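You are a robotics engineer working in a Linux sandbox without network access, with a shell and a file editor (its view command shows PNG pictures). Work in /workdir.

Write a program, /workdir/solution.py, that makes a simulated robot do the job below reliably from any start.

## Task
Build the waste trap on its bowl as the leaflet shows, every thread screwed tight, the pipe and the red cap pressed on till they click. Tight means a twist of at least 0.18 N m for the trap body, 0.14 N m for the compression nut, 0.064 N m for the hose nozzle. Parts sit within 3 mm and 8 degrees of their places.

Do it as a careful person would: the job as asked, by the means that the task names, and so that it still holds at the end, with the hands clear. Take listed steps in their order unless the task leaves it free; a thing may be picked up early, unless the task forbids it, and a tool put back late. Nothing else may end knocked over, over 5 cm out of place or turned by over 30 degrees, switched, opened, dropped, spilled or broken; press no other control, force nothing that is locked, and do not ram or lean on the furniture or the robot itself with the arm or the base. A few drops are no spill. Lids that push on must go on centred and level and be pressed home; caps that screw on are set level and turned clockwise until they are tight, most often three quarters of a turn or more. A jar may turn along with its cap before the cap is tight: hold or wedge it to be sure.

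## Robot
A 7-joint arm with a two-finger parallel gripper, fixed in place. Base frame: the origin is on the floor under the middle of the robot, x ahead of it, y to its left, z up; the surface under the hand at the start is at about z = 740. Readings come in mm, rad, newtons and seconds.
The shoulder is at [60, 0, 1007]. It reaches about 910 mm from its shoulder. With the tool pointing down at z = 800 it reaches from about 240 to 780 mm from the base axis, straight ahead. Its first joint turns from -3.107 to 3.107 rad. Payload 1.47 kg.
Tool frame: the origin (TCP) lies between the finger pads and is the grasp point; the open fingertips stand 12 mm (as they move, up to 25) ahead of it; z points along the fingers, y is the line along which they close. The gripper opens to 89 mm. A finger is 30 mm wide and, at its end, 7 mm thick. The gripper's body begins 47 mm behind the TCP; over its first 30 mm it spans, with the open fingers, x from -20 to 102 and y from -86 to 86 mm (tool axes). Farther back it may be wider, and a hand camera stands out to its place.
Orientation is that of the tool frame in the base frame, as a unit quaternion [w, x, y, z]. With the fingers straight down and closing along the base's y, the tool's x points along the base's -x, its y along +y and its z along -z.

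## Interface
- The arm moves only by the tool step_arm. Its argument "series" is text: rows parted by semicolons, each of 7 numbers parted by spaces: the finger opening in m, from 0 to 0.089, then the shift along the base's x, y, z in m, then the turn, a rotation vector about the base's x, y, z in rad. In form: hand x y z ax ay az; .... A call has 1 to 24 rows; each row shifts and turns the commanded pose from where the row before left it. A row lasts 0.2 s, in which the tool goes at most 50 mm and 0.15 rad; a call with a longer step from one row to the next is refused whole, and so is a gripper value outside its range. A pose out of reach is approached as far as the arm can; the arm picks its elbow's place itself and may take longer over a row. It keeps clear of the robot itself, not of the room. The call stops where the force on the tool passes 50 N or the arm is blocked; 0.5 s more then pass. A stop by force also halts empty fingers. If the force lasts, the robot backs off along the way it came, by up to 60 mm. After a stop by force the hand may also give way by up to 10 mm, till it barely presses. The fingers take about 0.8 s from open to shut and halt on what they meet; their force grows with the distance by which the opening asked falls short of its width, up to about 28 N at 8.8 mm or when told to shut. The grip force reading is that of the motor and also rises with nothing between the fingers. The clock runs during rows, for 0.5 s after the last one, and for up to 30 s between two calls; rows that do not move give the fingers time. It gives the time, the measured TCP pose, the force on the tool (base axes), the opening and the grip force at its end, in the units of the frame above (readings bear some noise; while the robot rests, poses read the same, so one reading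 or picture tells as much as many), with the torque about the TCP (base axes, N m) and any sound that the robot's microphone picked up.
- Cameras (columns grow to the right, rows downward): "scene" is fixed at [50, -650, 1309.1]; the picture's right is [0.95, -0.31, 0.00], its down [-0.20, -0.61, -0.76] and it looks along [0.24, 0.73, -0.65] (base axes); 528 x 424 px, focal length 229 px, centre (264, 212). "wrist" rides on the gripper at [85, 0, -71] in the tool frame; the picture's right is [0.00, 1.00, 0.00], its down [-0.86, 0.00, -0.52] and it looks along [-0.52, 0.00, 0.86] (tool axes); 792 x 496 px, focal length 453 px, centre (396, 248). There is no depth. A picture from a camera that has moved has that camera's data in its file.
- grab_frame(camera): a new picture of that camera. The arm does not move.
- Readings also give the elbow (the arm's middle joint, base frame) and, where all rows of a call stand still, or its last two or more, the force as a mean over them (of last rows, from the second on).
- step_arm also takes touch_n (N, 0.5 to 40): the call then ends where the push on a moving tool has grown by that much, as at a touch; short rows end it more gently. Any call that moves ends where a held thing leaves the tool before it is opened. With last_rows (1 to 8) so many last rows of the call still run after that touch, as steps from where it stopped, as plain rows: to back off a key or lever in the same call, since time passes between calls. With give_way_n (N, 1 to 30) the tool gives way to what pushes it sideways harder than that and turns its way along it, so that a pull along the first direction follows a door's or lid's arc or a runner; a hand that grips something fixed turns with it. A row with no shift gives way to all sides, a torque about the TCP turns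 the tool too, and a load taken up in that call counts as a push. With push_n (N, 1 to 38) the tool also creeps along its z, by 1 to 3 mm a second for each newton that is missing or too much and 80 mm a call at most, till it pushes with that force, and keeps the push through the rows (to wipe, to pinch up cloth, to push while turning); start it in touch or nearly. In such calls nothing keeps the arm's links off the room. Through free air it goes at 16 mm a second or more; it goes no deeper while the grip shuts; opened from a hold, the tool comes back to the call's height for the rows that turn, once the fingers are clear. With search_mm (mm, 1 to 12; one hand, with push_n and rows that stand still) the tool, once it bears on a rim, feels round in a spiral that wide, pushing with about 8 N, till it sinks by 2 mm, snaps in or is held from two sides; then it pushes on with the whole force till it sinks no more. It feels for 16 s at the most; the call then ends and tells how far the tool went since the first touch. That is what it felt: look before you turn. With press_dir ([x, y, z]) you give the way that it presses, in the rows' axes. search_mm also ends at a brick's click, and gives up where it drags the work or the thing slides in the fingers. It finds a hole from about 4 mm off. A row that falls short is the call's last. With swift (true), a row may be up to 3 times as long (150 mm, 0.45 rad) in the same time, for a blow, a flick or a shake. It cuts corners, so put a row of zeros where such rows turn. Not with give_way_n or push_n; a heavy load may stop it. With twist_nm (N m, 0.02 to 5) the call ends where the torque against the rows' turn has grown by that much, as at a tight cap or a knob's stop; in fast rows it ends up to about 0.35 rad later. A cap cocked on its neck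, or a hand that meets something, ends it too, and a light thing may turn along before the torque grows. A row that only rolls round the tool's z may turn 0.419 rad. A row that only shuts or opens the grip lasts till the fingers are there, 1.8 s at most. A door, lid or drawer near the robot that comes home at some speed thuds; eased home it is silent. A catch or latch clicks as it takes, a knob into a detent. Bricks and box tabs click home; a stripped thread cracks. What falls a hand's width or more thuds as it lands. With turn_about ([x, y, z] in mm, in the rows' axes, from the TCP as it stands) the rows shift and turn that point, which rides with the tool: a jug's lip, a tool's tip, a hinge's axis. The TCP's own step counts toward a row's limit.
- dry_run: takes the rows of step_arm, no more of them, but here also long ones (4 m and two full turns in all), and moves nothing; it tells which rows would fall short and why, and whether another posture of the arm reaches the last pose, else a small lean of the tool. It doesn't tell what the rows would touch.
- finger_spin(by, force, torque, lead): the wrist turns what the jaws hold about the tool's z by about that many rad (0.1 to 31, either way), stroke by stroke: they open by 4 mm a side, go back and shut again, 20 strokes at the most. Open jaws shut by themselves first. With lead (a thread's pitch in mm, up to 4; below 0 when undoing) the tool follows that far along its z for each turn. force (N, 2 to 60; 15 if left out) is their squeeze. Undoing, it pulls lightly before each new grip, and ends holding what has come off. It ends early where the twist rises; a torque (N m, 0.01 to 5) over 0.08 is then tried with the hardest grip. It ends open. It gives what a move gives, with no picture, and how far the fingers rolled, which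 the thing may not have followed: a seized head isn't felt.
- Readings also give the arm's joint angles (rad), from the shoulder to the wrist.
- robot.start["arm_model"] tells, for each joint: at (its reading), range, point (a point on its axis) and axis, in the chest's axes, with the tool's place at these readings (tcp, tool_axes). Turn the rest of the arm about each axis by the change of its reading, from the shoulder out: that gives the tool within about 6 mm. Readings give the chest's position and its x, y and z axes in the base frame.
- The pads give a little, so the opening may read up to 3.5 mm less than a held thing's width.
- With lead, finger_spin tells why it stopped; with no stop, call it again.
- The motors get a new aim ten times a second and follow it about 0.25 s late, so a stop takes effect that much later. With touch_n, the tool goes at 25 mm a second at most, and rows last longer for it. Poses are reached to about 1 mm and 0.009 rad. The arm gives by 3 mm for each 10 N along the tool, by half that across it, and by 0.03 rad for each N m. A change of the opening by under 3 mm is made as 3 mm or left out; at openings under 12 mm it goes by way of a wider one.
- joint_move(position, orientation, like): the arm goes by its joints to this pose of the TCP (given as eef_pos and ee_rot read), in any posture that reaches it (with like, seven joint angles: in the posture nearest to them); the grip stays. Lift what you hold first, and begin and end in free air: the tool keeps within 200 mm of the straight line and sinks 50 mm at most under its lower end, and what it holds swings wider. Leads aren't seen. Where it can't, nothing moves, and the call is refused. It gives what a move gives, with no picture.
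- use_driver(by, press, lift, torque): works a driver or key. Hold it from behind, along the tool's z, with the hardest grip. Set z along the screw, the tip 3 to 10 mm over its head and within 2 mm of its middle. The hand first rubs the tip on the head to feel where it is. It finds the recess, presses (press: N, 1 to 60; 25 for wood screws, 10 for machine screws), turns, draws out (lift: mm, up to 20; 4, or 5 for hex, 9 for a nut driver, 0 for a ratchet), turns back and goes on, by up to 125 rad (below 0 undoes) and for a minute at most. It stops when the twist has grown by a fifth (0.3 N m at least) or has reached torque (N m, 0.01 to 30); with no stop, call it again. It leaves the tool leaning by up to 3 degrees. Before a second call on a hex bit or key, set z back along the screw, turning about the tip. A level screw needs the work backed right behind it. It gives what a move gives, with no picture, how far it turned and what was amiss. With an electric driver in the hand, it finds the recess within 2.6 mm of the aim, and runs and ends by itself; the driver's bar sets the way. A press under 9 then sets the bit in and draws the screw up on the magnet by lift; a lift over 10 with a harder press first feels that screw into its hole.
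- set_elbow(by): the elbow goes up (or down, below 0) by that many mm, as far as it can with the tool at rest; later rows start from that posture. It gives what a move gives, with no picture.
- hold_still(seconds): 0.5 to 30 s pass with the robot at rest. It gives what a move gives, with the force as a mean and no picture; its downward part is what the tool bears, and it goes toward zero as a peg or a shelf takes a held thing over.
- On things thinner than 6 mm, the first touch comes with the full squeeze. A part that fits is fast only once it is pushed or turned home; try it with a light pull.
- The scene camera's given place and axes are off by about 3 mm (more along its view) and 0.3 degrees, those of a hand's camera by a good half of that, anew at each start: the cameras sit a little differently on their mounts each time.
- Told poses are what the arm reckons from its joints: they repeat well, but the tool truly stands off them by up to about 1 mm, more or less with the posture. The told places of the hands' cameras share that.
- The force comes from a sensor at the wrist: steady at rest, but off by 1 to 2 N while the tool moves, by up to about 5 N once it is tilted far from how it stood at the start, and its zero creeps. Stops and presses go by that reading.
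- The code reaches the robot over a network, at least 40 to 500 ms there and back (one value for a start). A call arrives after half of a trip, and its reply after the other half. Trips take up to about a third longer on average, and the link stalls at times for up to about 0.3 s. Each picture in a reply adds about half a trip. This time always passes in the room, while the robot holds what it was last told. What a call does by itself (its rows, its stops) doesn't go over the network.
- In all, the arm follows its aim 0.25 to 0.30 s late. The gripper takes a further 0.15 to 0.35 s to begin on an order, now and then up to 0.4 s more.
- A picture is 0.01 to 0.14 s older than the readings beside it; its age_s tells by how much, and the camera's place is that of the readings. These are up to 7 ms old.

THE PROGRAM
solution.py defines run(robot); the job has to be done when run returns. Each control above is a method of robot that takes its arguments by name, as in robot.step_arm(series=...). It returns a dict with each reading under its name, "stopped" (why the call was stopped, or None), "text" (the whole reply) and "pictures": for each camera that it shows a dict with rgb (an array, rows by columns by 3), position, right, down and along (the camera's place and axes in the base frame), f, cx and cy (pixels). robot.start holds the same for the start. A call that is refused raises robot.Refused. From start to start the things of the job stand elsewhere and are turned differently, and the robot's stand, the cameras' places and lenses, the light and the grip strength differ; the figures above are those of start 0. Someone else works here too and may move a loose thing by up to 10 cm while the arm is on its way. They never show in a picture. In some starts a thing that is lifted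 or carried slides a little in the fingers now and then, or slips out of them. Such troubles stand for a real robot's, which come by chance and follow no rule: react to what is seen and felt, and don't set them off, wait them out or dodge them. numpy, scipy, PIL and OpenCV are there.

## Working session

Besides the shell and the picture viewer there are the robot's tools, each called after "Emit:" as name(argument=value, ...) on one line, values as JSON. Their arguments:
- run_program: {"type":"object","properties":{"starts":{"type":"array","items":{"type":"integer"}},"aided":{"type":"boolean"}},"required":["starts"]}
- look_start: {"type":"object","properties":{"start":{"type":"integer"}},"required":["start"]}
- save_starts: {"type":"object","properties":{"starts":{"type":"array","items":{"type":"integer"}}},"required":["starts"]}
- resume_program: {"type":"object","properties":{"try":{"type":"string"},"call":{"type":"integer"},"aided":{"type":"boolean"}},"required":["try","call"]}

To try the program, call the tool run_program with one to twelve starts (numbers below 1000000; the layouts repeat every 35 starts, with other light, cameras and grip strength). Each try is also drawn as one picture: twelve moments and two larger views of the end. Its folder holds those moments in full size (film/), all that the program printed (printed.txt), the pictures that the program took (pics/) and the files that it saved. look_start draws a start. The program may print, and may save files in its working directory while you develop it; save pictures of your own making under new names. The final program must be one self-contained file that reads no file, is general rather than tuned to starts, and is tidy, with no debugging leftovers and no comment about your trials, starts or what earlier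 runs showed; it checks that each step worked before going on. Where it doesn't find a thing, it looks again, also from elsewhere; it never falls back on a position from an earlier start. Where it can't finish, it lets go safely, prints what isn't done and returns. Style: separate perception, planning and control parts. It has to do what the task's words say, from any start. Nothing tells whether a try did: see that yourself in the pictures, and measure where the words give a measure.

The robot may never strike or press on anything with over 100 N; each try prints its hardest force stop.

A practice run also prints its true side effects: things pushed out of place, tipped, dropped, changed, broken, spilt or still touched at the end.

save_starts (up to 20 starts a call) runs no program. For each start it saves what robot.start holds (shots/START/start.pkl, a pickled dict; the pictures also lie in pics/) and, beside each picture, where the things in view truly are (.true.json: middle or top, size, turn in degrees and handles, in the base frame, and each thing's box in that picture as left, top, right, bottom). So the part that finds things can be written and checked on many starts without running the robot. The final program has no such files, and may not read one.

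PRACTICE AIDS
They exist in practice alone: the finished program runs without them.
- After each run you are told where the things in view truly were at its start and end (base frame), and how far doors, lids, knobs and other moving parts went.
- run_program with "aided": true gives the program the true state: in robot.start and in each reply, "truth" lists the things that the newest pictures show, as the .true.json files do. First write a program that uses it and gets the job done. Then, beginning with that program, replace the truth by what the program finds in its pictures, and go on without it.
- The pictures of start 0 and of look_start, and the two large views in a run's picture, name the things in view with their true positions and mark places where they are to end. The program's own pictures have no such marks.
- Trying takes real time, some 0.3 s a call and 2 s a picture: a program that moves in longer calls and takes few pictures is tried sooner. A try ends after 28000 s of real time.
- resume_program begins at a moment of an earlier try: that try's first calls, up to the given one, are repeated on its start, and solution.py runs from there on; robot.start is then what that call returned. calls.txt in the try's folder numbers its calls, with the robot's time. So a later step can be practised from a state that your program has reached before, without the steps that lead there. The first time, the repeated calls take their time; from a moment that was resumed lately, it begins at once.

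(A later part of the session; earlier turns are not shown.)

```bash
cd /workdir && cat dev/src/26_parts.py dev/src/28_world.py dev/src/30_chain.py
```

```text
class Evidence:
    """Where a picture speaks for (+1) or against (-1) a part being there, and where it can't tell (0)."""

    def __init__(self, picture, part, covers, outline=None):
        self.picture, self.part = picture, part
        pixels = np.stack(np.meshgrid(*(np.arange(1.5, n, 4) for n in picture.size)), -1)
        eye, ends = picture.camera.p, picture.on_level(pixels, TABLE).reshape(-1, 3)
        blind = np.zeros(len(ends), bool) if outline is None else inside_by(outline, ends) < 4
        for shape, pose in covers:
            near = np.linalg.norm(np.cross(pose.apply(shape.middle) - eye, unit(ends - eye)), axis=1) < shape.radius + 2
            blind[near] |= shape.hides(pose.local(ends[near]), pose.local(eye))
        blind = cv2.dilate(blind.reshape(pixels.shape[:2]).astype(np.uint8), np.ones((3, 3), np.uint8))
        known = picture.free & (cv2.resize(blind, tuple(picture.size), interpolation=cv2.INTER_NEAREST) == 0)
        murky = (picture.tones.max(-1) < np.log(50)) | (picture.paints == Paint.BROWN) & (part.paint == Paint.RED)
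        self.signs = (np.where(picture.painted(part.paint), 1, np.where(murky, 0, -1)) * known).astype(np.float32)

    def field(self):
        """Distance from the painted patches (pixels, below 0 inside), its gradient, and the signs."""
        painted = cv2.medianBlur((self.signs > 0).astype(np.uint8), 3 if self.part.ring else 5)
        outside, inside = (cv2.distanceTransform(mask, cv2.DIST_L2, 5) for mask in (1 - painted, painted))
        distance = cv2.GaussianBlur(outside - inside, (0, 0), 1.0)
        return np.dstack([distance, *np.gradient(distance)[::-1], np.abs(self.signs)])

    def outline_equations(self, pose, reach):
        """Rows, misses and weights that draw the part's outline onto the border of the paint."""
        picture = self.picture
        points = pose.apply(self.part.shape.outline(pose.local(picture.camera.p), 2 * edge_spacing(picture, pose)))
        points = points[picture.shows(picture.project(points))]
        if not len(points):
            return np.zeros((0, 6)), np.zeros(0), np.zeros(0)
        pixels = picture.project(points)
        found = picture.sample(self.field, pixels[None])[0]
        distance, normals = found[:, 0], unit(found[:, 1:3])
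        known = picture.sample(self.field, (pixels - (distance[:, None] - 2) * normals)[None])[0, :, 3]
        pull, reach = edge_gradients(picture, points, normals), reach * self.scale(pose.p)
        return np.hstack([pull, np.cross(points - pose.p, pull)]), -distance, known * found[:, 3] / (reach ** 2 + distance ** 2)

    def scale(self, point):
        """Pixels to the mm at a point."""
        return self.picture.f / max(self.picture.camera.local(point)[2], 30)

    def patch(self, pixel, cell, cells):
        """The signs round a pixel, averaged on a square grid of so many cells."""
        side = int(round(cell * cells))
        move = np.array([[1, 0, (side - 1) / 2 - pixel[0]], [0, 1, (side - 1) / 2 - pixel[1]]])
        return cv2.resize(cv2.warpAffine(self.signs, move, (side, side)), (cells, cells), interpolation=cv2.INTER_AREA)

    def stencils(self, poses, pixel, fineness):
        """For each pose, weights on a grid round a pixel: positive on the part, negative next to it."""
        shape = self.part.shape
        spacing, cells = shape.radius / fineness, int(2.7 * fineness) + 6
        cell = spacing * self.scale(poses.apply([shape.middle])[:, 0].mean(0))
        pixels = self.picture.project(poses.apply(shape.cloud(0.8 * spacing)))
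        at = np.clip(((pixels - pixel) / cell + cells / 2).astype(int), 0, cells - 1)
        masks = np.zeros((len(poses), cells, cells), np.uint8)
        masks[np.arange(len(poses))[:, None], at[..., 1], at[..., 0]] = 1
        rim = np.ones((2 * (fineness // 7) + 1,) * 2, np.uint8)
        around = np.array([cv2.dilate(mask, rim) for mask in masks]) - masks
        inner, outer = (m / np.maximum(m.sum((1, 2), keepdims=True), 1) for m in (masks, around))
        return ((inner - outer) / 2).astype(np.float32), cell

    def agreement(self, pose):
        """How well the part's outline at this pose agrees (-1 to 1), and the share of it that could be judged."""
        pixel = self.picture.project(pose.apply(self.part.shape.middle))
        if np.any(np.abs(pixel - self.picture.centre) > self.picture.size):
            return 0.0, 0.0
        (stencil,), cell = self.stencils(Pose.stack([pose]), pixel, 40)
        patch = self.patch(pixel, cell, len(stencil))
        judged = np.sum(np.abs(stencil * patch))
        return np.sum(stencil * patch) / max(judged, 1e-6), judged

    def blobs(self):
        """Patches of the part's paint that are large enough: their middles and their reach, in pixels."""
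        shape, mask = self.part.shape, (self.signs > 0).astype(np.uint8)
        scale = self.picture.f / (self.picture.camera.p[2] - TABLE)
        width = np.ones((int(3.5 * scale) + 1,) * 2, np.uint8)
        mask = cv2.morphologyEx(mask, cv2.MORPH_CLOSE if self.part.ring else cv2.MORPH_OPEN, width)
        boxes = cv2.connectedComponentsWithStats(mask)[2][1:]
        least = (shape.radius * scale) ** 2 * (0.25 if self.part.ring else 0.5)
        return [(np.array([x + w / 2, y + h / 2]) - 0.5, max(w, h) / 2) for x, y, w, h, area in boxes if area > least]

    def guesses(self, pixel, reach):
        """Poses on the table whose outline fits best at a blob, the best first."""
        shape, turns = self.part.shape, rest_turns(self.part)
        points = shape.cloud(6) - shape.middle
        lift = -np.min(turns[:, 2] @ points.T, 1)
        found = []
        for floor in floors(self.part) if self.part.ring else [TABLE + SLAB / 2]:
            for first in range(0, len(turns), 200):
                R, heights = turns[first:first + 200], floor + lift[first:first + 200, None]
                poses = Pose(self.picture.on_level(pixel, heights) - R @ shape.middle, R)
                stencils, cell = self.stencils(poses, pixel, 14)
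                slack = int(np.clip(reach / cell - 6, 6, 60))
                patch = self.patch(pixel, cell, stencils.shape[1] + 2 * slack)
                for k, stencil in enumerate(stencils):
                    _, score, _, at = cv2.minMaxLoc(cv2.matchTemplate(patch, stencil, cv2.TM_CCORR))
                    found.append((score, R[k], heights[k], pixel + (np.array(at) - slack) * cell))
        found.sort(key=lambda item: -item[0])
        kept = []
        for score, R, height, middle in found[:400]:
            columns = [0, 2] if self.part.keyed else [2]
            if score > 0.25 and all(np.abs(R - other.R)[:, columns].max() > 0.4 for other in kept):
                kept.append(Pose(self.picture.on_level(middle, height) - R @ shape.middle, R))
        return kept[:12]


@functools.lru_cache(maxsize=None)
def rest_turns(part):
    """Rotations that cover all the ways in which a part may lie."""
    axes = []
    for tilt in deg(np.arange(0, 46 if part.ring else 181, 15)):
        count = max(1, int(round(2 * np.pi * np.sin(tilt) / deg(15))))
        axes.extend(np.sin(tilt) * heading(2 * np.pi * np.arange(count) / count) + np.cos(tilt) * UP)
    rolls = yawed(deg(np.arange(0, 360, 18 if part.keyed else 360)))
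    return np.concatenate([swing(UP, axis) @ rolls for axis in axes])


@dataclass
class Sighting:
    pose: Pose
    outline: float      # agreement of the outline with the paint
    sharpness: float    # share of the edges that were found
    merit: float        # for choosing among sightings of one part

    @property
    def good(self):
        return self.outline > 0.5 and self.sharpness > 0.25


ROUGH = doubt((15, 15, 10), (0.3, 0.3, 0.3))
CLOSE = doubt((2, 2, 2), (0.06, 0.06, 0.06))
SEATED = doubt((1.5, 1.5, 1), (0.01, 0.01, 0.06))
LEVEL = doubt((4, 4, 0.4), (1e-4, 1e-4, 0.1))


def floors(part):
    """The heights at which a part may stand: table, board, and for a ring its peg."""
    return TABLE + np.array([0, SLAB, PEG] if part.ring else [0, SLAB])


def draw_in(guess, evidences, firmness):
    """Moves a rough guess till its outline lies on the border of the paint."""
    pose = guess
    for reach in (6, 5, 4, 3, 2, 1.5, 1, 1):
        found = [evidence.outline_equations(pose, reach) for evidence in evidences]
        pose = fit_step(pose, guess, firmness, *(np.concatenate(column) for column in zip(*found)))
    return pose


def appraise(part, guess, evidences, covers, firmness, reaches=(4, 3, 2, 1.5)):
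    """Fits a part's edges from a close guess, and tells how well the pictures bear the result out."""
    pictures = [evidence.picture for evidence in evidences]
    pose, sharpness = refine(part.shape, guess, pictures, firmness, reaches, covers)
    agreement, judged = np.array([evidence.agreement(pose) for evidence in evidences]).T
    outline = np.sum(agreement * judged) / max(judged.sum(), 0.45 * len(evidences))
    weights = np.concatenate([edge_equations(picture, part.shape, pose, 1.5, covers)[2] for picture in pictures])
    rims = sum(2 * np.pi * part.shape.radius / edge_spacing(picture, pose) for picture in pictures)
    return Sighting(pose, outline, sharpness, outline + 0.4 * np.sum(weights - 0.3) / rims)


def alike(part, a, b, within):
    columns = [0, 2] if part.keyed else [2]
    return np.abs(a.R - b.R)[:, columns].max() < within and np.linalg.norm(a.p - b.p) < 40 * within


def sightings_from(part, guesses, evidences, covers, world):
    """Works rough guesses out. One that stands nearly on end is also tried squarely on each floor."""
    shape, drawn = part.shape, []
    for guess in guesses:
        pose = draw_in(guess, evidences, ROUGH)
        if not any(alike(part, pose, other, 0.08) for other in drawn):
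            drawn.append(pose)
    found = [appraise(part, pose, evidences, covers, CLOSE) for pose in drawn]
    best = max(found, key=lambda sighting: sighting.outline, default=None)
    if best is not None and abs(best.pose.axis[2]) > 0.75 and part is not INLET:
        centre, points = best.pose.apply(shape.middle), best.pose.apply(shape.cloud(6))
        propped = world.from_slab_edges(points).min() < 3 or clearance(points, world.obstacles(part)) < 3
        for floor, axis in itertools.product(floors(part), (UP,) if part.ring else (UP, -UP)):
            R = swing(best.pose.axis, axis) @ best.pose.R
            guess = Pose([*centre[:2], floor + shape.height / 2] - R @ shape.middle, R)
            found.append(appraise(part, draw_in(guess, evidences, LEVEL), evidences, covers, LEVEL))
            found[-1].merit += 0.05 if propped else 0.2
    for sighting in found:
        gap = world.gap(part, sighting.pose)
        sighting.merit -= 0.03 * max(abs(gap) - 2, 0) * (gap < 0 or not part.ring)
    return [sighting for sighting in found if sighting.good and -8 < world.gap(part, sighting.pose) < 25]


def search(part, pictures, world):
    """Looks for a loose part all over some pictures. Gives the best sighting, or None."""
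    covers, last = world.covers(part), world.loose.get(part)
    evidences = [Evidence(picture, part, covers, world.outline) for picture in pictures]
    blobs = [(evidence, *blob) for evidence in evidences for blob in evidence.blobs()]

    def cut(evidence, pixel, reach):
        """How badly the frame, the fingers and other things cut into the view of a blob."""
        seen = np.abs(evidence.patch(pixel, max(reach, 8) / 3, 8)).mean()
        return 1 - seen + 0.1 * np.linalg.norm(pixel - evidence.picture.centre) / evidence.picture.f

    done, sightings = [], []
    for evidence, pixel, reach in sorted(blobs, key=lambda blob: cut(*blob)):
        place = evidence.picture.on_level(pixel, TABLE + 25)
        if any(flat_distance(place, other) < part.shape.radius + 10 for other in done):
            continue
        done.append(place)
        views = sorted((e for e in evidences if e.picture.shows(e.picture.project(place))),
                       key=lambda e: cut(e, e.picture.project(place), reach))[:3] or [evidence]
        near = [(shape, pose) for shape, pose in covers if flat_distance(pose.p, place) < shape.radius + 120]
        known = [last] if last is not None and flat_distance(last.p, place) < 1.5 * part.shape.radius + 15 else []
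        sightings += sightings_from(part, known + evidence.guesses(pixel, reach), views, near, world)
    return max(sightings, key=lambda sighting: sighting.merit, default=None)


def read_hold(part, hold, tool, picture):
    """How a part truly sits in the fingers. Flat pads let it slide and turn between them, but no more."""
    guess, sideways = tool @ hold, tool.R[:, 1]
    axes = np.column_stack([unit(np.cross(sideways, guess.axis)), unit(sideways - guess.axis * (sideways @ guess.axis)), guess.axis])
    firmness = doubt((2, 1.5, 1.5), (0.1, 0.1, 0.1), axes) if part.ring else doubt((2.5, 0.25, 2), (0.005, 0.06, 0.1), axes)
    fits = [refine(part.shape, guess.shifted(axes @ [x, 0, z]), [picture], firmness, (10, 7, 5, 3, 2, 1.5))
            for x, z in ((0, 0), (-3.5, 0), (3.5, 0), (0, -3.5), (0, 3.5))]
    pose, _ = max(fits, key=lambda fit: fit[1] - 0.004 * np.linalg.norm(fit[0].p - guess.p))
    return tool.inverse() @ pose


class World:
    """What is known to be on the table."""

    def __init__(self):
        self.lens = Lens()
        self.outline = None     # corners of the table top
        self.boards = []        # pairs of shape and pose: the boards and their pegs
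        self.leaflet = []       # likewise
        self.stand = None
        self.built = {}         # parts on the trap, with their poses in the stand's frame
        self.loose = {}         # other parts, with their poses

    def tower(self):
        return [(BOWL, self.stand), (LUG, self.stand)] + [(part.shape, self.stand @ pose) for part, pose in self.built.items()]

    def slabs(self):
        """The flat things on which parts may stand."""
        return [thing for thing in self.boards if thing[0] is BOARD] + [(PLATE, self.stand)]

    def overhangs(self, points):
        """How far points lie outside each slab, seen from above."""
        return np.array([np.max(np.abs(pose.local(points))[..., :2] - shape.pieces[0].half[:2], -1) for shape, pose in self.slabs()])

    def floor(self, points):
        return TABLE + SLAB * (self.overhangs(points).min(0) < 0)

    def from_slab_edges(self, points):
        return np.abs(self.overhangs(points)).min(0)

    def gap(self, part, pose):
        """How far a part is over the table and the slabs."""
        points = pose.apply(part.shape.cloud(6))
        return min(clearance(points, self.slabs()), points[:, 2].min() - TABLE)

    def covers(self, but=None):
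        """The things that may hide a part, or be taken for one."""
        return self.leaflet + self.tower() + [(part.shape, pose) for part, pose in self.loose.items() if part is not but]

    def obstacles(self, but=None):
        return self.covers(but) + [thing for thing in self.boards if thing[0] is not BOARD]

    def top(self):
        """A height that nothing but the leaflet stands over, not even a part that has been lost from sight."""
        tops = [pose.apply(shape.cloud(8))[:, 2].max() for shape, pose in self.covers()[len(self.leaflet):]]
        return max(*tops, TABLE + SLAB + 2 * PIPE.radius)

    def whole(self):
        """The stand and the trap so far as one shape."""
        return joined((STAND, Pose()), *((part.shape, pose) for part, pose in self.built.items() if not part.ring))

    def host(self):
        """The upper end of the trap so far as one shape, and the pose of its frame in the stand's."""
        rigid = [part for part in self.built if not part.ring]
        if not rigid:
            return STAND, Pose()
        base = [part for part in rigid if part.keyed][-1]
        frame = self.built[base]
        return joined(*((part.shape, frame.inverse() @ self.built[part]) for part in rigid[rigid.index(base):])), frame

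    def seat(self, part):
        """Where a part belongs. The nozzle and the cap go by the pipe as it truly stands."""
        if INLET in self.built and part is not INLET:
            return self.stand @ self.built[INLET] @ INLET.seat.inverse() @ part.seat
        return self.stand @ part.seat

    def branches(self):
        return [pose.apply(piece.cloud(8)) for part, pose in self.built.items() for piece in part.shape.pieces[1:]]

    def read_layout(self, pictures, opening):
        """Finds the table, the boards, the stand and the leaflet in a survey, and sets the camera right by them."""
        self.lens.balance(pictures)
        centre = np.mean([picture.camera.p for picture in pictures], 0)
        raised, ground = (Ground(pictures, height, centre, 900) for height in (TABLE + SLAB, TABLE))
        boards, stand = find_boards(pictures, raised), find_stand(pictures, raised, self.branches())
        if stand is None:
            return False
        self.boards, self.stand = boards, stand
        *slabs, (_, self.stand) = calibrate(self.lens, pictures, self.slabs(), opening)
        self.boards = [(shape, Pose([*slabs[k // 2][1].p[:2], TABLE], pose.R)) for k, (shape, pose) in enumerate(boards)]
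        self.stand.p[2] = TABLE
        self.outline = find_table(ground, self.slabs())
        leaflet = find_leaflet(pictures, ground, self.outline)
        self.leaflet = self.leaflet if leaflet is None else [(LEAFLET, leaflet)]
        return True

    def read_parts(self, pictures, parts):
        """Finds loose parts afresh, the large ones first so that no small one is seen in them."""
        for part in parts:
            self.loose.pop(part, None)
        for part in sorted(parts, key=lambda part: (part.ring, -part.shape.radius)):
            sighting = search(part, pictures, self)
            if sighting:
                self.loose[part] = sighting.pose

    def read_stand(self, pictures):
        """Finds the stand anew in pictures taken round its last place."""
        stand = find_stand(pictures, Ground(pictures, TABLE + SLAB, self.stand.p, 300), self.branches())
        if stand is None:
            return False
        stand, sharpness = refine(self.whole(), stand, pictures, doubt((3, 3, 1), (1e-4, 1e-4, 0.03)), (6, 4, 3, 2, 1.5))
        if sharpness > 0.25:
            self.stand = stand
        return sharpness > 0.25

    def track_stand(self, pictures, covers):
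        """Follows the stand through a small shift, going by the top of the trap in the end. False if it isn't there."""
        if self.stand_has_moved(pictures):
            return False
        firmness = doubt((3, 3, 0.5), (1e-4, 1e-4, 0.03))
        stand, sharpness = refine(self.whole(), self.stand, pictures, firmness, (10, 7, 5, 3, 2), covers)
        if sharpness < 0.2:
            return False
        shape, frame = self.host()
        top = refine(shape, stand @ frame, pictures, doubt((0.7, 0.7, 0.3), (1e-4, 1e-4, 1e-3)), (3, 2, 1.5), covers)[0]
        self.stand = top @ frame.inverse()
        return True

    def recheck(self, part, picture):
        """A loose part's pose as mended by one close picture, or None if it doesn't show there."""
        covers, pose = self.covers(part), self.loose[part]
        firmness = doubt((1.5, 1.5, 0.4), (1e-4, 1e-4, 0.03)) if pose.tilt % np.pi < 1e-2 else doubt((1.5, 1.5, 1), (0.02,) * 3)
        evidence = Evidence(picture, part, covers, self.outline)
        pose, sharpness = refine(part.shape, pose, [picture], firmness, (8, 6, 4, 3, 2, 1.5), covers)
        agreement, judged = evidence.agreement(pose)
        if judged > 0.25 and agreement < 0.35:
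            return None
        self.loose[part] = pose if sharpness > 0.2 else self.loose[part]
        return self.loose[part]

    def read_built(self, part, pose, pictures):
        """The pose in the stand's frame of a part on the trap, given where it should be, or None."""
        fit, sharpness = refine(part.shape, self.stand @ pose, pictures, CLOSE, (6, 4, 3, 2, 1.5), self.tower())
        return self.stand.inverse() @ fit if sharpness > 0.2 else None

    def stand_has_moved(self, pictures):
        """Whether the pictures show table where the stand's plate should be."""
        points, bare = self.stand.apply(Block((-64, 64), (-64, 64), (SLAB, SLAB + 0.1)).cloud(8)), []
        for picture in pictures:
            pixels = picture.project(points)
            u, v = np.round(pixels[picture.shows(pixels)]).astype(int).T
            bare.extend(picture.paints[v, u] == Paint.CLOTH)
        return np.sum(bare) > 8 + 0.02 * len(bare)

    def moved_parts(self, pictures, but):
        """The loose parts that the pictures should show in their places, but don't."""
        moved = []
        for part, pose in self.loose.items():
            if part is not but:
                verdicts = [Evidence(picture, part, self.covers(part), self.outline).agreement(pose) for picture in pictures]
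                agreements = [agreement for agreement, judged in verdicts if judged > 0.5]
                if agreements and max(agreements) < 0.3:
                    moved.append(part)
        return moved


# ======================================================================================
# Planning
# ======================================================================================

class Chain:
    """The arm's kinematics, for many postures at once."""

    JOINT_MARGIN = 0.07
    EASE = np.array([0, 0, 1.0, 0, 0.5, 0, 0])      # joints that are best kept near zero

    def __init__(self, start):
        model = start['arm_model']
        chest = Pose(start['chest position'], np.array(start['chest axes']).T)
        self.at = np.array(model['at'])
        self.low, self.high = np.array(model['range']).T
        self.points = chest.apply(model['point'])
        self.axes = unit(np.array(model['axis']) @ chest.R.T)
        tool_axes = Rotation.from_matrix(np.array(model['tool_axes']).T).as_matrix()
        self.tool = chest @ Pose(model['tcp'], tool_axes)
        self.shoulder = self.points[1]

    def forward(self, q):
        """The tool's poses, and a point and the direction of each joint's axis."""
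        q = np.atleast_2d(q)
        R, t = np.tile(np.eye(3), (len(q), 1, 1)), np.zeros((len(q), 3))
        points, axes = np.empty((len(q), 7, 3)), np.empty((len(q), 7, 3))
        for i, (point, axis) in enumerate(zip(self.points, self.axes)):
            points[:, i], axes[:, i] = R @ point + t, R @ axis
            cross = np.cross(np.eye(3), axis)
            angle = (q[:, i] - self.at[i])[:, None, None]
            R = R @ (np.eye(3) + np.sin(angle) * cross + (1 - np.cos(angle)) * (cross @ cross))
            t = points[:, i] - R @ point
        return Pose(t, R) @ self.tool, points, axes

    def seed(self, goals):
        """Elbow-up postures that face the goals, with the last joint rolled to suit."""
        q = np.tile([0, 0.4, 0, 1.7, 0, 1.0, 0], (len(goals), 1))
        q[:, 0] = bearing(goals.p - 200 * goals.axis - self.shoulder)
        have = self.forward(q)[0].R
        relative = np.swapaxes(have, 1, 2) @ goals.R
        q[:, 6] = np.arctan2(relative[:, 1, 0] - relative[:, 0, 1], relative[:, 0, 0] + relative[:, 1, 1])
        return q

    def solve(self, goals, q=None, rounds=30):
        """Postures for a batch of tool poses, and which of them are truly reached.

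        Without q the easiest posture is sought; with q, the one that follows on from it.
        """
        free = q is None
        q = self.seed(goals) if free else np.array(np.broadcast_to(q, (len(goals), 7)))
        for k in range(rounds + 1):
            tool, points, axes = self.forward(q)
            miss = np.hstack([(goals.p - tool.p) / 300, turn_vector(goals.R @ np.swapaxes(tool.R, 1, 2))])
            if k == rounds:
                break
            J = np.concatenate([np.cross(axes, tool.p[:, None] - points) / 300, axes], 2).swapaxes(1, 2)
            ease = -0.3 * self.EASE * q if free and k < rounds - 6 else np.zeros_like(q)
            wanted = miss - np.einsum('nij,nj->ni', J, ease)
            gram = J @ J.swapaxes(1, 2) + 0.002 * np.eye(6)
            step = ease + np.einsum('nij,ni->nj', J, np.linalg.solve(gram, wanted[..., None])[..., 0])
            q = q + step * np.minimum(1, 0.4 / np.maximum(np.abs(step).max(1, keepdims=True), 1e-9))
            q[:, :6] = np.clip(q[:, :6], self.low[:6], self.high[:6])
        if free:
            q[:, 6] = wrap(q[:, 6])
        inside = np.all((q > self.low + self.JOINT_MARGIN) & (q < self.high - self.JOINT_MARGIN), 1)
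        return q, inside & (np.abs(miss).max(1) < 0.002) & (self.stretch(points) < 0.99)

    def yielding(self, q):
        """The way in which the TCP yields to an upward force, for each mm that it rises."""
        tool, points, axes = self.forward(q)
        J = np.cross(axes[0], tool.p - points[0])
        return J.T @ J[:, 2] / (J[:, 2] @ J[:, 2])

    @staticmethod
    def stretch(points):
        """How far the wrist is from the shoulder, as a share of the most."""
        upper = np.linalg.norm(points[:, 3] - points[:, 1], axis=1)
        fore = np.linalg.norm(points[:, 4] - points[:, 3], axis=1)
        return np.linalg.norm(points[:, 4] - points[:, 1], axis=1) / (upper + fore)
```

```bash
cd /workdir && cat dev/src/40_plan.py dev/src/50_control.py
```

```text
@dataclass
class Grasp:
    part: Part
    hold: Pose          # the part in the tool frame
    width: float        # the opening at which the pads meet it
    opening: float      # the opening to come and go with

    def tool(self, pose):
        return pose @ self.hold.inverse()


@dataclass
class Transfer:
    grasp: Grasp
    rest: Pose = None   # where the part is set down on the table; None if it goes onto the trap


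def lowest_corner(R, offsets, width):
    """The height of the fingers' lowest corner over the point that they hold, which lies at offsets from their tips."""
    return -offsets @ R[2] - 15 * abs(R[2, 0]) - (width / 2 + 11) * abs(R[2, 1])


def between_pads(offsets, points, margin):
    """How many of some points lie between the pads, for each offset of their origin from the fingertips."""
    x, _, z = np.moveaxis(offsets[:, None] + points, -1, 0)
    return np.sum((np.abs(x) < 15 + margin) & (z < margin) & (z > -34), 1)


def pinches(part, pose, outward, tilts=None):
    """Ways to grip a rigid part across its axis: tool poses, widths and costs.

    With tilts, the part is to be set down on the table at one of them; without, it is to go onto the trap.
    """
    across = np.cross(UP, pose.axis if abs(pose.axis[2]) < 0.99 else outward)
    across = unit(across - pose.axis * (across @ pose.axis))
    frames = np.column_stack([np.cross(across, pose.axis), across, pose.axis]) @ yawed(deg(np.arange(0, 360, 15)))
    drums, floor = part.shape.pieces[0].drums, pose.apply(part.shape.cloud(6))[:, 2].min()
    widest, slants = drums[:, 0].max(), deg(np.arange(-70, 71, 10) if tilts or part.aslant else [0])
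    drums = drums[drums[:, 2] - drums[:, 1] > 9] if tilts else drums[drums[:, 0] == part.grip[0]]
    offsets = np.array(list(itertools.product(np.arange(-12, 12.1, 1.5), [0], -np.arange(1.5, 25, 1.5))))
    found = []
    for (radius, low, high), tilt, slant in itertools.product(drums, tilts or [0], slants):
        held, lying, count = pitched(slant - tilt) @ DOWN, abs(np.sin(tilt)) > 0.5, (high - low) // 25 + 1
        wider = np.array([[side * np.sqrt(r ** 2 - radius ** 2), 0, z] for r, a, b in part.shape.pieces[0].drums if r > radius + 0.3
                          for side in (-1, 0, 1) for z in np.linspace(a, b, 6)]).reshape(-1, 3)
        turns = frames @ held
        turns = turns[(turns[:, 2, 2] < -0.3) & (np.abs(turns[:, 2, 1]) < 0.55)]
        turns = turns[np.abs(turns[:, :, 1] @ pose.R[:, 0]) > 0.9] if part.keyed and lying else turns
        for site in low + (high - low) * (np.arange(count) + 0.5) / count:
            contact = between_pads(offsets, np.outer(np.arange(low + 0.5, high) - site, held[2]), -0.7)
            free = between_pads(offsets, (wider - site * UP) @ held, 1.5) == 0
            costs = np.where(free & (contact >= 6), 0.06 * np.maximum(14 - contact, 0), np.inf) + slant ** 2 * (1 if tilts else 2)
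            costs += 0.01 * np.abs(offsets[:, 0]) + 0.004 * np.abs(offsets[:, 2] + 9) + 0.004 * abs(site - part.shape.height / 2)
            if tilts:
                under = widest if lying else part.shape.height - site if tilt else site
                drop = np.maximum(-under - lowest_corner(pitched(slant) @ DOWN, offsets, 0), 0)
                costs += np.where(drop < MOST_DROP, 0.05 * drop, np.inf) + 0.01 * (widest - radius)
            centre = pose.p + site * pose.axis
            for R in turns:
                clear = centre[2] + lowest_corner(R, offsets, 2 * radius) > floor + 1.4
                left = np.where(clear, costs + angle_between(R[:, 2], -UP) ** 2, np.inf)
                for _ in range(5):
                    if np.isfinite(left.min()):
                        offset = offsets[left.argmin()]
                        found.append((centre - R @ (offset + fingertip(2 * radius) * UP), R, 2 * radius, left.min()))
                        left[np.linalg.norm(offsets - offset, axis=1) < 4] = np.inf
    p, R, widths, costs = map(np.array, zip(*found)) if found else np.zeros((4, 0))
    return Pose(p, R), widths, costs


def wall_grips(part, pose, on_peg):
    """Ways to take a ring by its wall with one finger inside it: tool poses, widths and leans."""
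    inner, outer = part.wall
    chord = np.sqrt(inner ** 2 - 15 ** 2)       # where the inner pad's corners meet the wall
    width, floor = outer - chord, (BOSS if on_peg else 0) + 0.6
    tools, leans = [], []
    for lean in sorted({part.lean, max(part.lean, deg(12))}) if on_peg else [0.0]:
        for yaw, flip in itertools.product(deg(np.arange(0, 360, 15)), (0, np.pi)):
            R = turn(-lean * X) @ DOWN
            tool = Pose([0, chord + 0.4, floor] - R @ [0, 0.85 - width / 2, fingertip(width)], R @ yawed(flip))
            tools.append(pose @ Pose(R=yawed(yaw)) @ tool)
            leans.append(lean)
    return Pose.stack(tools), np.full(len(tools), width), np.array(leans)


MOST_DROP = 4.0         # how far over the table a part may be let go when the fingers reach lower than it
WALL_SQUEEZE = 5.5      # how much narrower than a ring's wall the fingers are told to shut
WALL_SLACK = 5.5        # how much wider than a ring's wall the fingers come
SLACKS = (14, 4), (8, 1)    # how much wider than a rigid part they come, and the room they need then
STANDOFF = 50.0         # how far from a grasp the hand stops to look
HOVER = 22.0            # how far over the trap a part waits while both are measured


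class Planner:
    """Chooses views, routes, grasps and resting places that the arm can reach without touching anything."""

    def __init__(self, chain, world):
        self.chain, self.world = chain, world

    def outward(self, point):
        return heading(bearing(point - self.chain.shoulder))

    # ---- reach and clearance

    def reach(self, tools, then=()):
        """Postures for tool poses and what each costs; infinite where they, or the poses that follow, fail."""
        q, reached = self.chain.solve(tools)
        for later in then:
            reached &= self.chain.solve(later, q, rounds=12)[1]
        points = self.chain.forward(q)[1]
        reached &= (np.abs(q[:, 6]) < 2.75) & (self.arm_room(points) > 0)
        strain = 0.02 * q[:, 6] ** 2 + 0.1 * q[:, 4] ** 2 + 0.5 * np.maximum(0.3 - np.abs(q[:, 5]), 0)
        return q, np.where(reached, strain + 5 * np.maximum(self.chain.stretch(points) - 0.95, 0), np.inf)

    def arm_room(self, joints):
        """The room round the forearm and the wrist."""
        shares = np.linspace(0, 1, 6)[:, None]
        points = np.concatenate([joints[:, [a]] * (1 - shares) + joints[:, [b]] * shares for a, b in ((3, 4), (4, 6))], 1)
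        return np.minimum(clearance(points, self.world.obstacles(), 120.0), points[..., 2].min(1) - TABLE) - 68

    def hand_room(self, tools, opening, but=None, extra=()):
        """The room round the hand: to the table and the slabs under it, and to all else."""
        world, things = self.world, self.world.obstacles(but) + list(extra)
        digits, palm = tools.apply(fingers(round(opening)).cloud(6)), tools.apply(PALM.cloud(14))
        below = [np.minimum(clearance(points, world.slabs(), 15.0), points[..., 2].min(1) - TABLE) for points in (digits, palm)]
        return np.minimum(below[0], below[1] - 8), np.minimum(clearance(digits, things, 25.0), clearance(palm, things, 30.0) - 5)

    # ---- routes

    def lowest(self, tool, opening, grasp):
        points = [fingers(round(opening)).cloud(20), PALM.cloud(30)]
        if grasp:
            points.append(grasp.hold.apply(grasp.part.shape.cloud(8)))
        return tool.apply(np.vstack(points))[..., 2].min(-1)

    def raised(self, q, height, opening, grasp):
        """A posture over the given one with everything above a height, drawn in as far as reach demands."""
        tool = self.chain.forward(q)[0][0]
        rise = height - self.lowest(tool, opening, grasp)
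        if rise < 3:
            return q
        options = tool.shifted(rise * UP - np.outer([0, 30, -40, 60, -80, 100, 150], self.outward(tool.p)))
        postures, reached = self.chain.solve(options, q)
        return postures[reached.argmax()] if reached.any() else None

    def route(self, start, goal, opening, grasp):
        """Postures that lead from one posture to another over everything on the table, or None."""
        tools = self.chain.forward([start, goal])[0]
        routes = [[goal]] if flat_distance(*tools.p) < 45 else []
        for extra in (0, 60, 120, 200, 280):
            vias = [self.raised(q, self.world.top() + 30 + extra, opening, grasp) for q in (start, goal)]
            if all(via is not None for via in vias):
                routes.append([via for via, q in zip(vias, (start, goal)) if via is not q] + [goal])
        for route in routes:
            legs = np.concatenate([np.linspace(a, b, 4 + int(np.abs(b - a).max() / 0.06)) for a, b in zip([start] + route, route)])
            path, joints, _ = self.chain.forward(legs)
            room = np.minimum(*self.hand_room(path, opening))
            if grasp:
                load = (path @ grasp.hold).apply(grasp.part.shape.cloud(8))
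                room = np.minimum(room, clearance(load, self.world.obstacles() + self.world.slabs()))
            if room.min() > min(6, room[0] - 2, room[-1] - 2) and self.arm_room(joints).min() > -10:
                return route
        return None

    # ---- views

    @staticmethod
    def camera_poses(target, rays, ups, distance):
        """Tool poses from which the camera sees the target along rays, a little over the picture's middle."""
        right = unit(np.cross(rays, ups))
        axes = np.stack([right, np.cross(rays, right), rays], -1) @ turn(deg(-6) * X)
        return Pose(target - distance * rays, axes) @ CAMERA.inverse()

    def sweep(self, again):
        """Views of the whole table: outward on the way there, inward on the way back."""
        views = []
        for angles, radius, slant, distance in ((range(-45, 106, 25), 690, 19, 560), (range(90, -31, -40), 390, -12, 470)):
            for out in heading(deg(np.array(angles) + 12 * again)):
                target = self.chain.shoulder * [1, 1, 0] + (radius + 40 * again) * out + TABLE * UP
                ray = np.sin(deg(slant)) * out - np.cos(deg(slant)) * UP
                views.append(self.camera_poses(target, ray, out, distance))
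        return Pose.stack(views)

    def views(self, target, distance, but=None, avoid=()):
        """Two postures from which a point shows from well apart; they keep off the rays to avoid, if they can."""
        world, out = self.world, self.outward(target)
        rays = np.array([np.sin(slant) * heading(bearing(out) + angle) - np.cos(slant) * UP
                         for slant in deg([12, 24, 36]) for angle in deg(np.arange(0, 360, 30))])
        rays = np.tile(rays, (3, 1))
        ups = np.repeat(heading(bearing(out) + deg([0, 70, -70])), len(rays) // 3, 0)
        tools = self.camera_poses(target, rays, ups, distance)
        q, cost = self.reach(tools)
        cost += np.where(self.hand_room(tools, 89)[1] > 15, 0, np.inf) + 0.3 * angle_between(tools.axis, -UP) ** 2
        eyes, around = target - distance * rays, target + 30 * heading(deg([0, 90, 180, 270]))
        for point in (target, *around):
            for shape, pose in world.covers(but):
                beyond = point + (point - eyes) * (point[2] - TABLE - 4) / (eyes[:, 2:] - point[2])
                if flat_distance(pose.p, target) > 5:
                    cost += 0.15 * shape.hides(pose.local(beyond), pose.local(eyes))
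        for ray in avoid:
            cost += 0.5 * (angle_between(rays, ray) < deg(14))
        pairs = cost[:, None] + cost + 2 * np.maximum(deg(42) - angle_between(rays[:, None], rays), 0)
        best = np.unravel_index(pairs.argmin(), pairs.shape)
        return [(tools[k], q[k]) for k in best] if np.isfinite(pairs.min()) else []

    # ---- grasps

    def sound_grasps(self, part, pose, tools, widths, slack, margin):
        """For each tool pose, what gripping the part there costs; infinite if it can't be done."""
        cost = self.reach(tools, (tools.backed(STANDOFF), tools.shifted(40 * UP)))[1]
        for width in np.unique(widths):
            for opening, back, own in ((width, 0, -0.3), (width + slack, 0, 1.5), (width + slack, 18, 1.5),
                                       (width + slack, STANDOFF, 4)):
                some = np.flatnonzero((widths == width) & np.isfinite(cost))
                if not len(some):
                    break
                at = tools[some].backed(back)
                points = at.apply(np.vstack([fingers(round(opening + 1)).cloud(6), PALM.cloud(14)]))
                if part.ring:
                    good = clearance(points, self.world.covers(part), 10.0) > margin
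                else:
                    good = clearance(points, [(part.shape, pose)], 5.0) > own
                    below, beside = self.hand_room(at[good], opening, part)
                    good[good] = (below > 1.2) & (beside > margin)
                cost[some[~good]] = np.inf
        return cost

    def grasps(self, part, pose, tools, widths, costs, slacks):
        """Yields sound grasps out of those given, the cheap ones and those with more room first."""
        order = np.argsort(costs)
        for slack, margin in slacks:
            seen = set()
            for first in range(0, len(order), 100):
                some = np.array([k for k in order[first:first + 100] if tools.R[k].round(2).tobytes() not in seen])
                if not len(some):
                    continue
                total = costs[some] + self.sound_grasps(part, pose, tools[some], widths[some], slack, margin)
                for k in some[np.argsort(total)][:np.isfinite(total).sum()]:
                    if tools.R[k].round(2).tobytes() not in seen:
                        seen.add(tools.R[k].round(2).tobytes())
                        yield Grasp(part, tools[k].inverse() @ pose, widths[k], widths[k] + slack)

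    def over_seat(self, grasp):
        """The best pose in which to set a held part on the trap, at its seat's height, or None.

        The pipe may go in at another yaw, since it can be turned afterwards.
        """
        part, seat = grasp.part, self.world.seat(grasp.part)
        yaws = deg(np.array([0.0]) if part is TRAP else np.arange(-180, 180, 15))
        poses = seat @ Pose(np.zeros((len(yaws), 3)), yawed(yaws))
        tools = grasp.tool(poses)
        cost = self.reach(tools.shifted((part.mouth + HOVER) * UP), [tools])[1]
        depth = part.mouth - 1 if part.ring else part.mouth - 16 if part is INLET else 0
        room = self.hand_room(tools.shifted((depth + 8 * part.ring) * UP), grasp.opening, part)[1]
        cost += np.where(room > (0.5 if part.grip else -10), 0.03 * np.maximum(10 - room, 0), np.inf)
        cost += (0.2 * (yaws != 0) + 0.05 * np.abs(yaws)) * part.keyed
        return poses[cost.argmin()] if np.isfinite(cost.min()) else None

    def from_above(self, part, opening, pose, height):
< truncated lines 262-286 >
...chain.shoulder * [1, 1, 0] + radii[:, None] * heading(angles)
        points[:, 2] = world.floor(points)
        level = np.minimum(inside_by(world.outline, points) - 25, world.from_slab_edges(points))
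        room = clearance(points[:, None] + np.outer([10, 40, 80], UP), world.obstacles(part), 200.0)
        need = np.minimum(part.shape.radius + 15, 45)
        merit = np.minimum(room, 120) + np.minimum(level, part.shape.radius + 30) - 0.25 * np.abs(radii - 510)
        merit = np.where((level > need - 10) & (room > need), merit - 0.03 * flat_distance(points, world.stand.p), -np.inf)
        found = []
        while np.isfinite(merit.max()) and len(found) < 12:
            found.append(points[merit.argmax()])
            merit[flat_distance(points, found[-1]) < 40] = -np.inf
        return np.array(found).reshape(-1, 3)

    def resting_place(self, grasp, tilts, spots):
        """The best pose in which to set a held part down with its axis at one of some tilts, or None."""
        world, shape, hold = self.world, grasp.part.shape, grasp.hold
        slant = min(wrap(np.array(tilts) + np.arctan2(hold.axis[0], -hold.axis[2])), key=abs)
        R = pitched(slant) @ DOWN @ hold.R
        R = yawed(deg(np.arange(0, 360, 20))) @ (swing(R[:, 2], UP) @ R if grasp.part.ring else R)
        ranks, R = np.repeat(np.arange(len(spots)), len(R)), np.tile(R, (len(spots), 1, 1))
        poses = Pose(spots[ranks] - (R @ shape.middle) * [1, 1, 0] - np.min(R[:, 2] @ shape.cloud(8).T, 1)[:, None] * UP, R)
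        points = poses.apply(shape.cloud(8))
        feet = points[:, points[0, :, 2] < points[0, :, 2].min() + SLAB + 1] if len(points) else points
        good = np.all((world.floor(feet) == spots[ranks, 2:]) & (world.from_slab_edges(feet) > 4), 1)
        good &= clearance(points, world.obstacles(grasp.part), 10.0) > 8
        if not good.any():
            return None
        poses, tools = poses[good], grasp.tool(poses[good])
        cost = self.reach(tools, (tools.backed(STANDOFF), tools.shifted(40 * UP)))[1]
        cost += 0.03 * ranks[good] + 0.6 * np.sum(poses.axis * self.outward(poses.p), 1)
        for k in np.argsort(cost)[:np.isfinite(cost).sum()]:
            below, beside = self.hand_room(tools[[k]], grasp.opening, grasp.part)
            if beside > 8 and (below > -MOST_DROP - 1 or grasp.part.ring):
                return poses[k]
        return None

    def transfer(self, part, pose):
        """What to do next with a loose part: onto the trap if that can be done, else a step toward it."""
        if part.ring:
            tools, widths, leans = wall_grips(part, pose, on_peg=abs(pose.p[2] - TABLE - PEG) < 5)
            grasps = self.grasps(part, pose, tools, widths, 3 * leans, [(WALL_SLACK, 1.5)])
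        else:
            grasps = self.grasps(part, pose, *pinches(part, pose, self.outward(pose.p)), SLACKS)
        for grasp in itertools.islice(grasps, 40):
            if self.over_seat(grasp) is not None:
                return Transfer(grasp)
        return None if part.ring else self.restaging(part, pose)

    def restaging(self, part, pose):
        """A move that leaves a part within easy reach: upright if possible, else lying, else upside down."""
        spots = self.spots(part)
        for tilts, allowed in (([0], part is not INLET), ([np.pi / 2, -np.pi / 2], True), ([np.pi], pose.axis[2] < -0.9)):
            grasps = self.grasps(part, pose, *pinches(part, pose, self.outward(pose.p), tilts), SLACKS) if allowed else ()
            for grasp in itertools.islice(grasps, 30):
                rest = self.resting_place(grasp, tilts, spots)
                if rest is not None:
                    return Transfer(grasp, rest)
        return None


# ======================================================================================
# Control
# ======================================================================================

class Setback(Exception):
    """A step didn't work out, and things have to be looked at anew."""


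class Arm:
    """The robot's controls, in terms of poses. It keeps both the pose last asked for (aim) and the one measured."""

    def __init__(self, robot):
        self.robot, self.clicks = robot, 0
        self.read(robot.start)
        self.aim, self.opening = self.pose, self.width

    def read(self, reply):
        w, *vector = reply['ee_rot']
        self.pose = Pose(reply['eef_pos'], Rotation.from_quat([*vector, w]).as_matrix())
        self.q, self.width = np.array(reply['joint angles']), reply['grip_width']
        self.force, self.torque = np.array(reply.get('mean force', reply['force'])), np.array(reply['wrist_torque'])

    def call(self, control, **arguments):
        reply = getattr(self.robot, control)(**arguments)
        heard = ' '.join(line for line in reply['text'].splitlines() if line.startswith('heard'))
        self.clicks += 'snap' in heard or 'click' in heard
        if 'eef_pos' in reply:
            self.read(reply)
        return reply

    def follow(self, poses, **options):
        """Goes through poses, a row for each. Gives why it was stopped, or None."""
        for first in range(0, len(poses), 24):
            rows, start = [], self.aim
            for pose in poses[first:first + 24]:
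                shift, twist = np.round(pose.p - self.aim.p, 1), np.round(turn_vector(pose.R @ self.aim.R.T), 3)
                rows.append(' '.join(f'{x:.4f}' for x in (self.opening / 1000, *shift / 1000, *twist)))
                self.aim = Pose(self.aim.p + shift, turn(twist) @ self.aim.R)
            reply = self.call('step_arm', series='; '.join(rows), **options)
            stop = reply['stopped'] or ('out of reach' if 'out of reach' in reply['text'] else None)
            if stop:
                way, on_line = unit(self.aim.p - start.p), "on the row's line" in reply['text']
                self.aim = Pose(start.p + way * (way @ (self.pose.p - start.p)), self.aim.R) if on_line else self.pose
                return stop
        return None

    def glide(self, goal, stride=25.0, **options):
        """Goes straight to a pose, so many mm a row."""
        shift, twist = goal.p - self.aim.p, turn_vector(goal.R @ self.aim.R.T)
        count = int(max(np.linalg.norm(shift) / stride, np.linalg.norm(twist) / 0.1)) + 1
        shares = np.arange(1, count + 1) / count
        return self.follow([Pose(self.aim.p + share * shift, turn(share * twist) @ self.aim.R) for share in shares], **options)

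    def shift(self, by, stride=25.0, **options):
        return self.glide(self.aim.shifted(by), stride, **options)

    def rest(self, rows=2):
        self.follow([self.aim] * rows)
        return self.force

    def set_opening(self, opening):
        if abs(opening - self.opening) > 0.1:
            self.opening = min(opening, 89.0)
            self.rest(1)

    def go_by_joints(self, tool, q):
        *vector, w = Rotation.from_matrix(tool.R).as_quat()
        try:
            stop = self.call('joint_move', position=tool.p.tolist(), orientation=[w, *vector], like=q.tolist())['stopped']
        except self.robot.Refused as refusal:
            return str(refusal)
        self.aim = self.pose if stop else tool
        return stop

    def frame(self):
        return self.call('grab_frame', camera='wrist')['pictures']['wrist']


class Hand:
    """What the arm does with things: carrying, gripping, setting down, screwing and pressing."""

    ROLL_LIMIT = 2.9        # of the last joint
    REGRIP = 9.0            # how much wider than a part the fingers open between two strokes

    def __init__(self, arm, planner):
        self.arm, self.planner, self.world = arm, planner, planner.world
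        self.grasp = None

    # ---- moving

    def travel(self, tool, q=None):
        """Goes to a tool pose by a way that is clear of everything."""
        arm, planner = self.arm, self.planner
        q = planner.chain.solve(Pose.stack([tool]))[0][0] if q is None else q
        route = planner.route(arm.q, q, arm.opening, self.grasp)
        if route is None:
            raise Setback('there is no clear way')
        for posture in route:
            stop = arm.go_by_joints(tool if posture is route[-1] else planner.chain.forward(posture)[0][0], posture)
            self.check_hold()
            if stop:
                raise Setback(f'the arm was stopped on its way ({stop})')

    def picture(self):
        self.arm.rest(1)
        return Picture(self.arm.frame(), self.world.lens, self.arm.pose, self.arm.width)

    def withdraw(self, by=STANDOFF):
        self.arm.glide(self.arm.aim.backed(12), 4)
        self.arm.glide(self.arm.aim.backed(by - 12))

    # ---- gripping

    def holds(self, grasp):
        least = self.arm.opening + 1.5 if grasp.part.ring else grasp.width - 4
        return least < self.arm.width < grasp.width + 2.5

    def check_hold(self):
        if self.grasp and not self.holds(self.grasp):
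            part, pose = self.grasp.part, self.arm.pose @ self.grasp.hold
            self.world.loose[part], self.grasp = Pose([*pose.p[:2], TABLE]), None
            raise Setback(f'the {part.name} left the fingers')

    def close_on(self, grasp, pose):
        """Goes in from the standoff and shuts the fingers on a part."""
        arm, tool = self.arm, grasp.tool(pose)
        near = tool.shifted(8 * UP) if grasp.part.ring else tool.backed(22)
        arm.glide(near, 10)
        if grasp.part.ring:
            arm.glide(tool.shifted(-4 * UP), 0.8, touch_n=1.5)
            missed = arm.pose.p[2] > tool.p[2] + 3
        else:
            missed = arm.glide(tool, 3, touch_n=5) and np.linalg.norm(arm.pose.p - tool.p) > 2.5
        if not missed:
            arm.set_opening(grasp.width - WALL_SQUEEZE if grasp.part.ring else 0)
        if missed or not self.holds(grasp):
            arm.set_opening(grasp.opening)
            self.withdraw()
            raise Setback(f'the fingers missed the {grasp.part.name}')
        self.grasp = Grasp(grasp.part, grasp.hold if grasp.part.ring else arm.pose.inverse() @ pose, grasp.width, grasp.opening)

    def lift(self):
        """Draws the part off its peg, if it is on one, and up."""
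        arm, pose = self.arm, self.arm.pose @ self.grasp.hold
        self.world.loose.pop(self.grasp.part, None)
        arm.shift(30 * (pose.axis if self.grasp.part is INLET and pose.tilt < deg(20) else UP), 4)
        arm.shift(10 * UP)
        self.check_hold()

    def let_go(self):
        self.arm.set_opening(self.grasp.opening)
        self.grasp = None
        self.withdraw()

    def set_down(self, rest):
        """Lowers the held part onto the table till it, or a finger, touches, and lets go."""
        arm, grasp = self.arm, self.grasp
        tool = grasp.tool(rest)
        arm.glide(tool.shifted((MOST_DROP + 5) * UP), 10)
        arm.glide(tool.shifted(-5 * UP), 1, touch_n=2)
        self.world.loose[grasp.part] = rest
        self.let_go()

    # ---- pressing

    def press(self, force, floor, till_click=False):
        """Pushes straight down in small steps, up to a force or till the TCP is down at a height, and eases off.

        The arm yields aslant under a load, so each step leads against that, and gives way to any push from the side.
        Gives the greatest force.
        """
        arm = self.arm
        zero, start, clicks = arm.rest(), arm.aim, arm.clicks
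        slant, most = self.planner.chain.yielding(arm.q), 0.0
        for _ in range(70):
            load = arm.force - zero
            most = max(most, load[2])
            if load[2] > force or arm.pose.p[2] < floor or (till_click and arm.clicks > clicks):
                break
            step = 0.25 * load * [1, 1, 0] - np.clip(0.45 * (force - load[2]), 0.7, 2.0) * (slant if load[2] > 1 else UP)
            righted = turn(0.5 * turn_vector(start.R @ arm.pose.R.T) * (load[2] > 5))
            if arm.follow([Pose(arm.aim.p + step, righted @ arm.aim.R)]):
                break
        if most > 5:
            arm.glide(Pose(arm.pose.p, start.R), 5)
        return most

    def touch_down(self, tool, force, reach):
        """Comes down on a tool pose from a little over it till something is felt, or by a reach past it."""
        arm, over = self.arm, tool.shifted(5 * UP)
        arm.glide(over, 8)
        arm.shift(-(5 + reach) * UP, 1, touch_n=force)
        return arm.pose.p[2] - tool.p[2]

    # ---- screwing

    def turn_by(self, angle, stride, axis, lead, **options):
        """Turns the hand about an upright axis, clockwise from above, and sinks by the lead (mm for each rad)."""
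        count = int(abs(angle) / stride - 1e-6) + 1
        start, roll = self.arm.aim, self.arm.q[6]
        poses = [start.turned(yawed(-a), axis).shifted(-lead * a * UP) for a in angle * np.arange(1, count + 1) / count]
        stop = self.arm.follow(poses, **options)
        return self.arm.q[6] - roll, stop

    def regrip(self, axis, roll):
        """Opens, rolls the last joint back, and grips again with the TCP on the axis."""
        arm, grasp = self.arm, self.grasp
        arm.set_opening(grasp.width + self.REGRIP)
        arm.glide(Pose([*axis[:2], arm.pose.p[2]], swing(arm.aim.axis, -UP) @ arm.aim.R))
        self.turn_by(roll - arm.q[6], 0.4, arm.aim.p, 0)
        arm.set_opening(0)
        self.check_hold()

    def screw(self):
        """Screws the held part on, stroke by stroke, and tightens it. Gives the twist reached."""
        arm, part = self.arm, self.grasp.part
        axis, lead = (arm.pose @ self.grasp.hold).p, part.thread / (2 * np.pi * TURNS)
        low, high = self.planner.free_roll(arm.pose, arm.q, self.grasp, self.ROLL_LIMIT)
        turned, feeling, twist = 0.0, False, 0.0
        while turned < 2 * np.pi * (TURNS + 1):
            if arm.q[6] > high - 0.45:
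                self.regrip(axis, low)
            brisk = 0 if feeling else min(2 * np.pi * TURNS - 0.5 - turned, high - arm.q[6])
            if brisk > 0.1:
                done, feeling = self.turn_by(brisk, 0.25, axis, lead, twist_nm=part.twist)
            else:
                done, stop = self.turn_by(min(0.96, high - 0.35 - arm.q[6]), 0.04, axis, lead, twist_nm=0.05)
                twist = self.tighten(axis, part.twist) if stop else 0.0
            if twist > 0.75 * part.twist:
                break
            turned += max(done, 0.05)
        return twist

    def tighten(self, axis, wanted):
        """Turns on degree by degree till the twist at rest is as wanted, or grows no more. Gives that twist."""
        twists = []
        for _ in range(16):
            self.turn_by(deg(1.2), 1, axis, 0)
            twists.append(self.arm.torque[2])
            if twists[-1] > wanted:
                self.arm.rest(1)
                twists[-1] = (twists[-1] + self.arm.torque[2]) / 2
                if twists[-1] > wanted:
                    return twists[-1]
            if len(twists) > 4 and min(twists[-5:]) > 0.75 * wanted:
                break
        return np.median(twists[-3:])
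```

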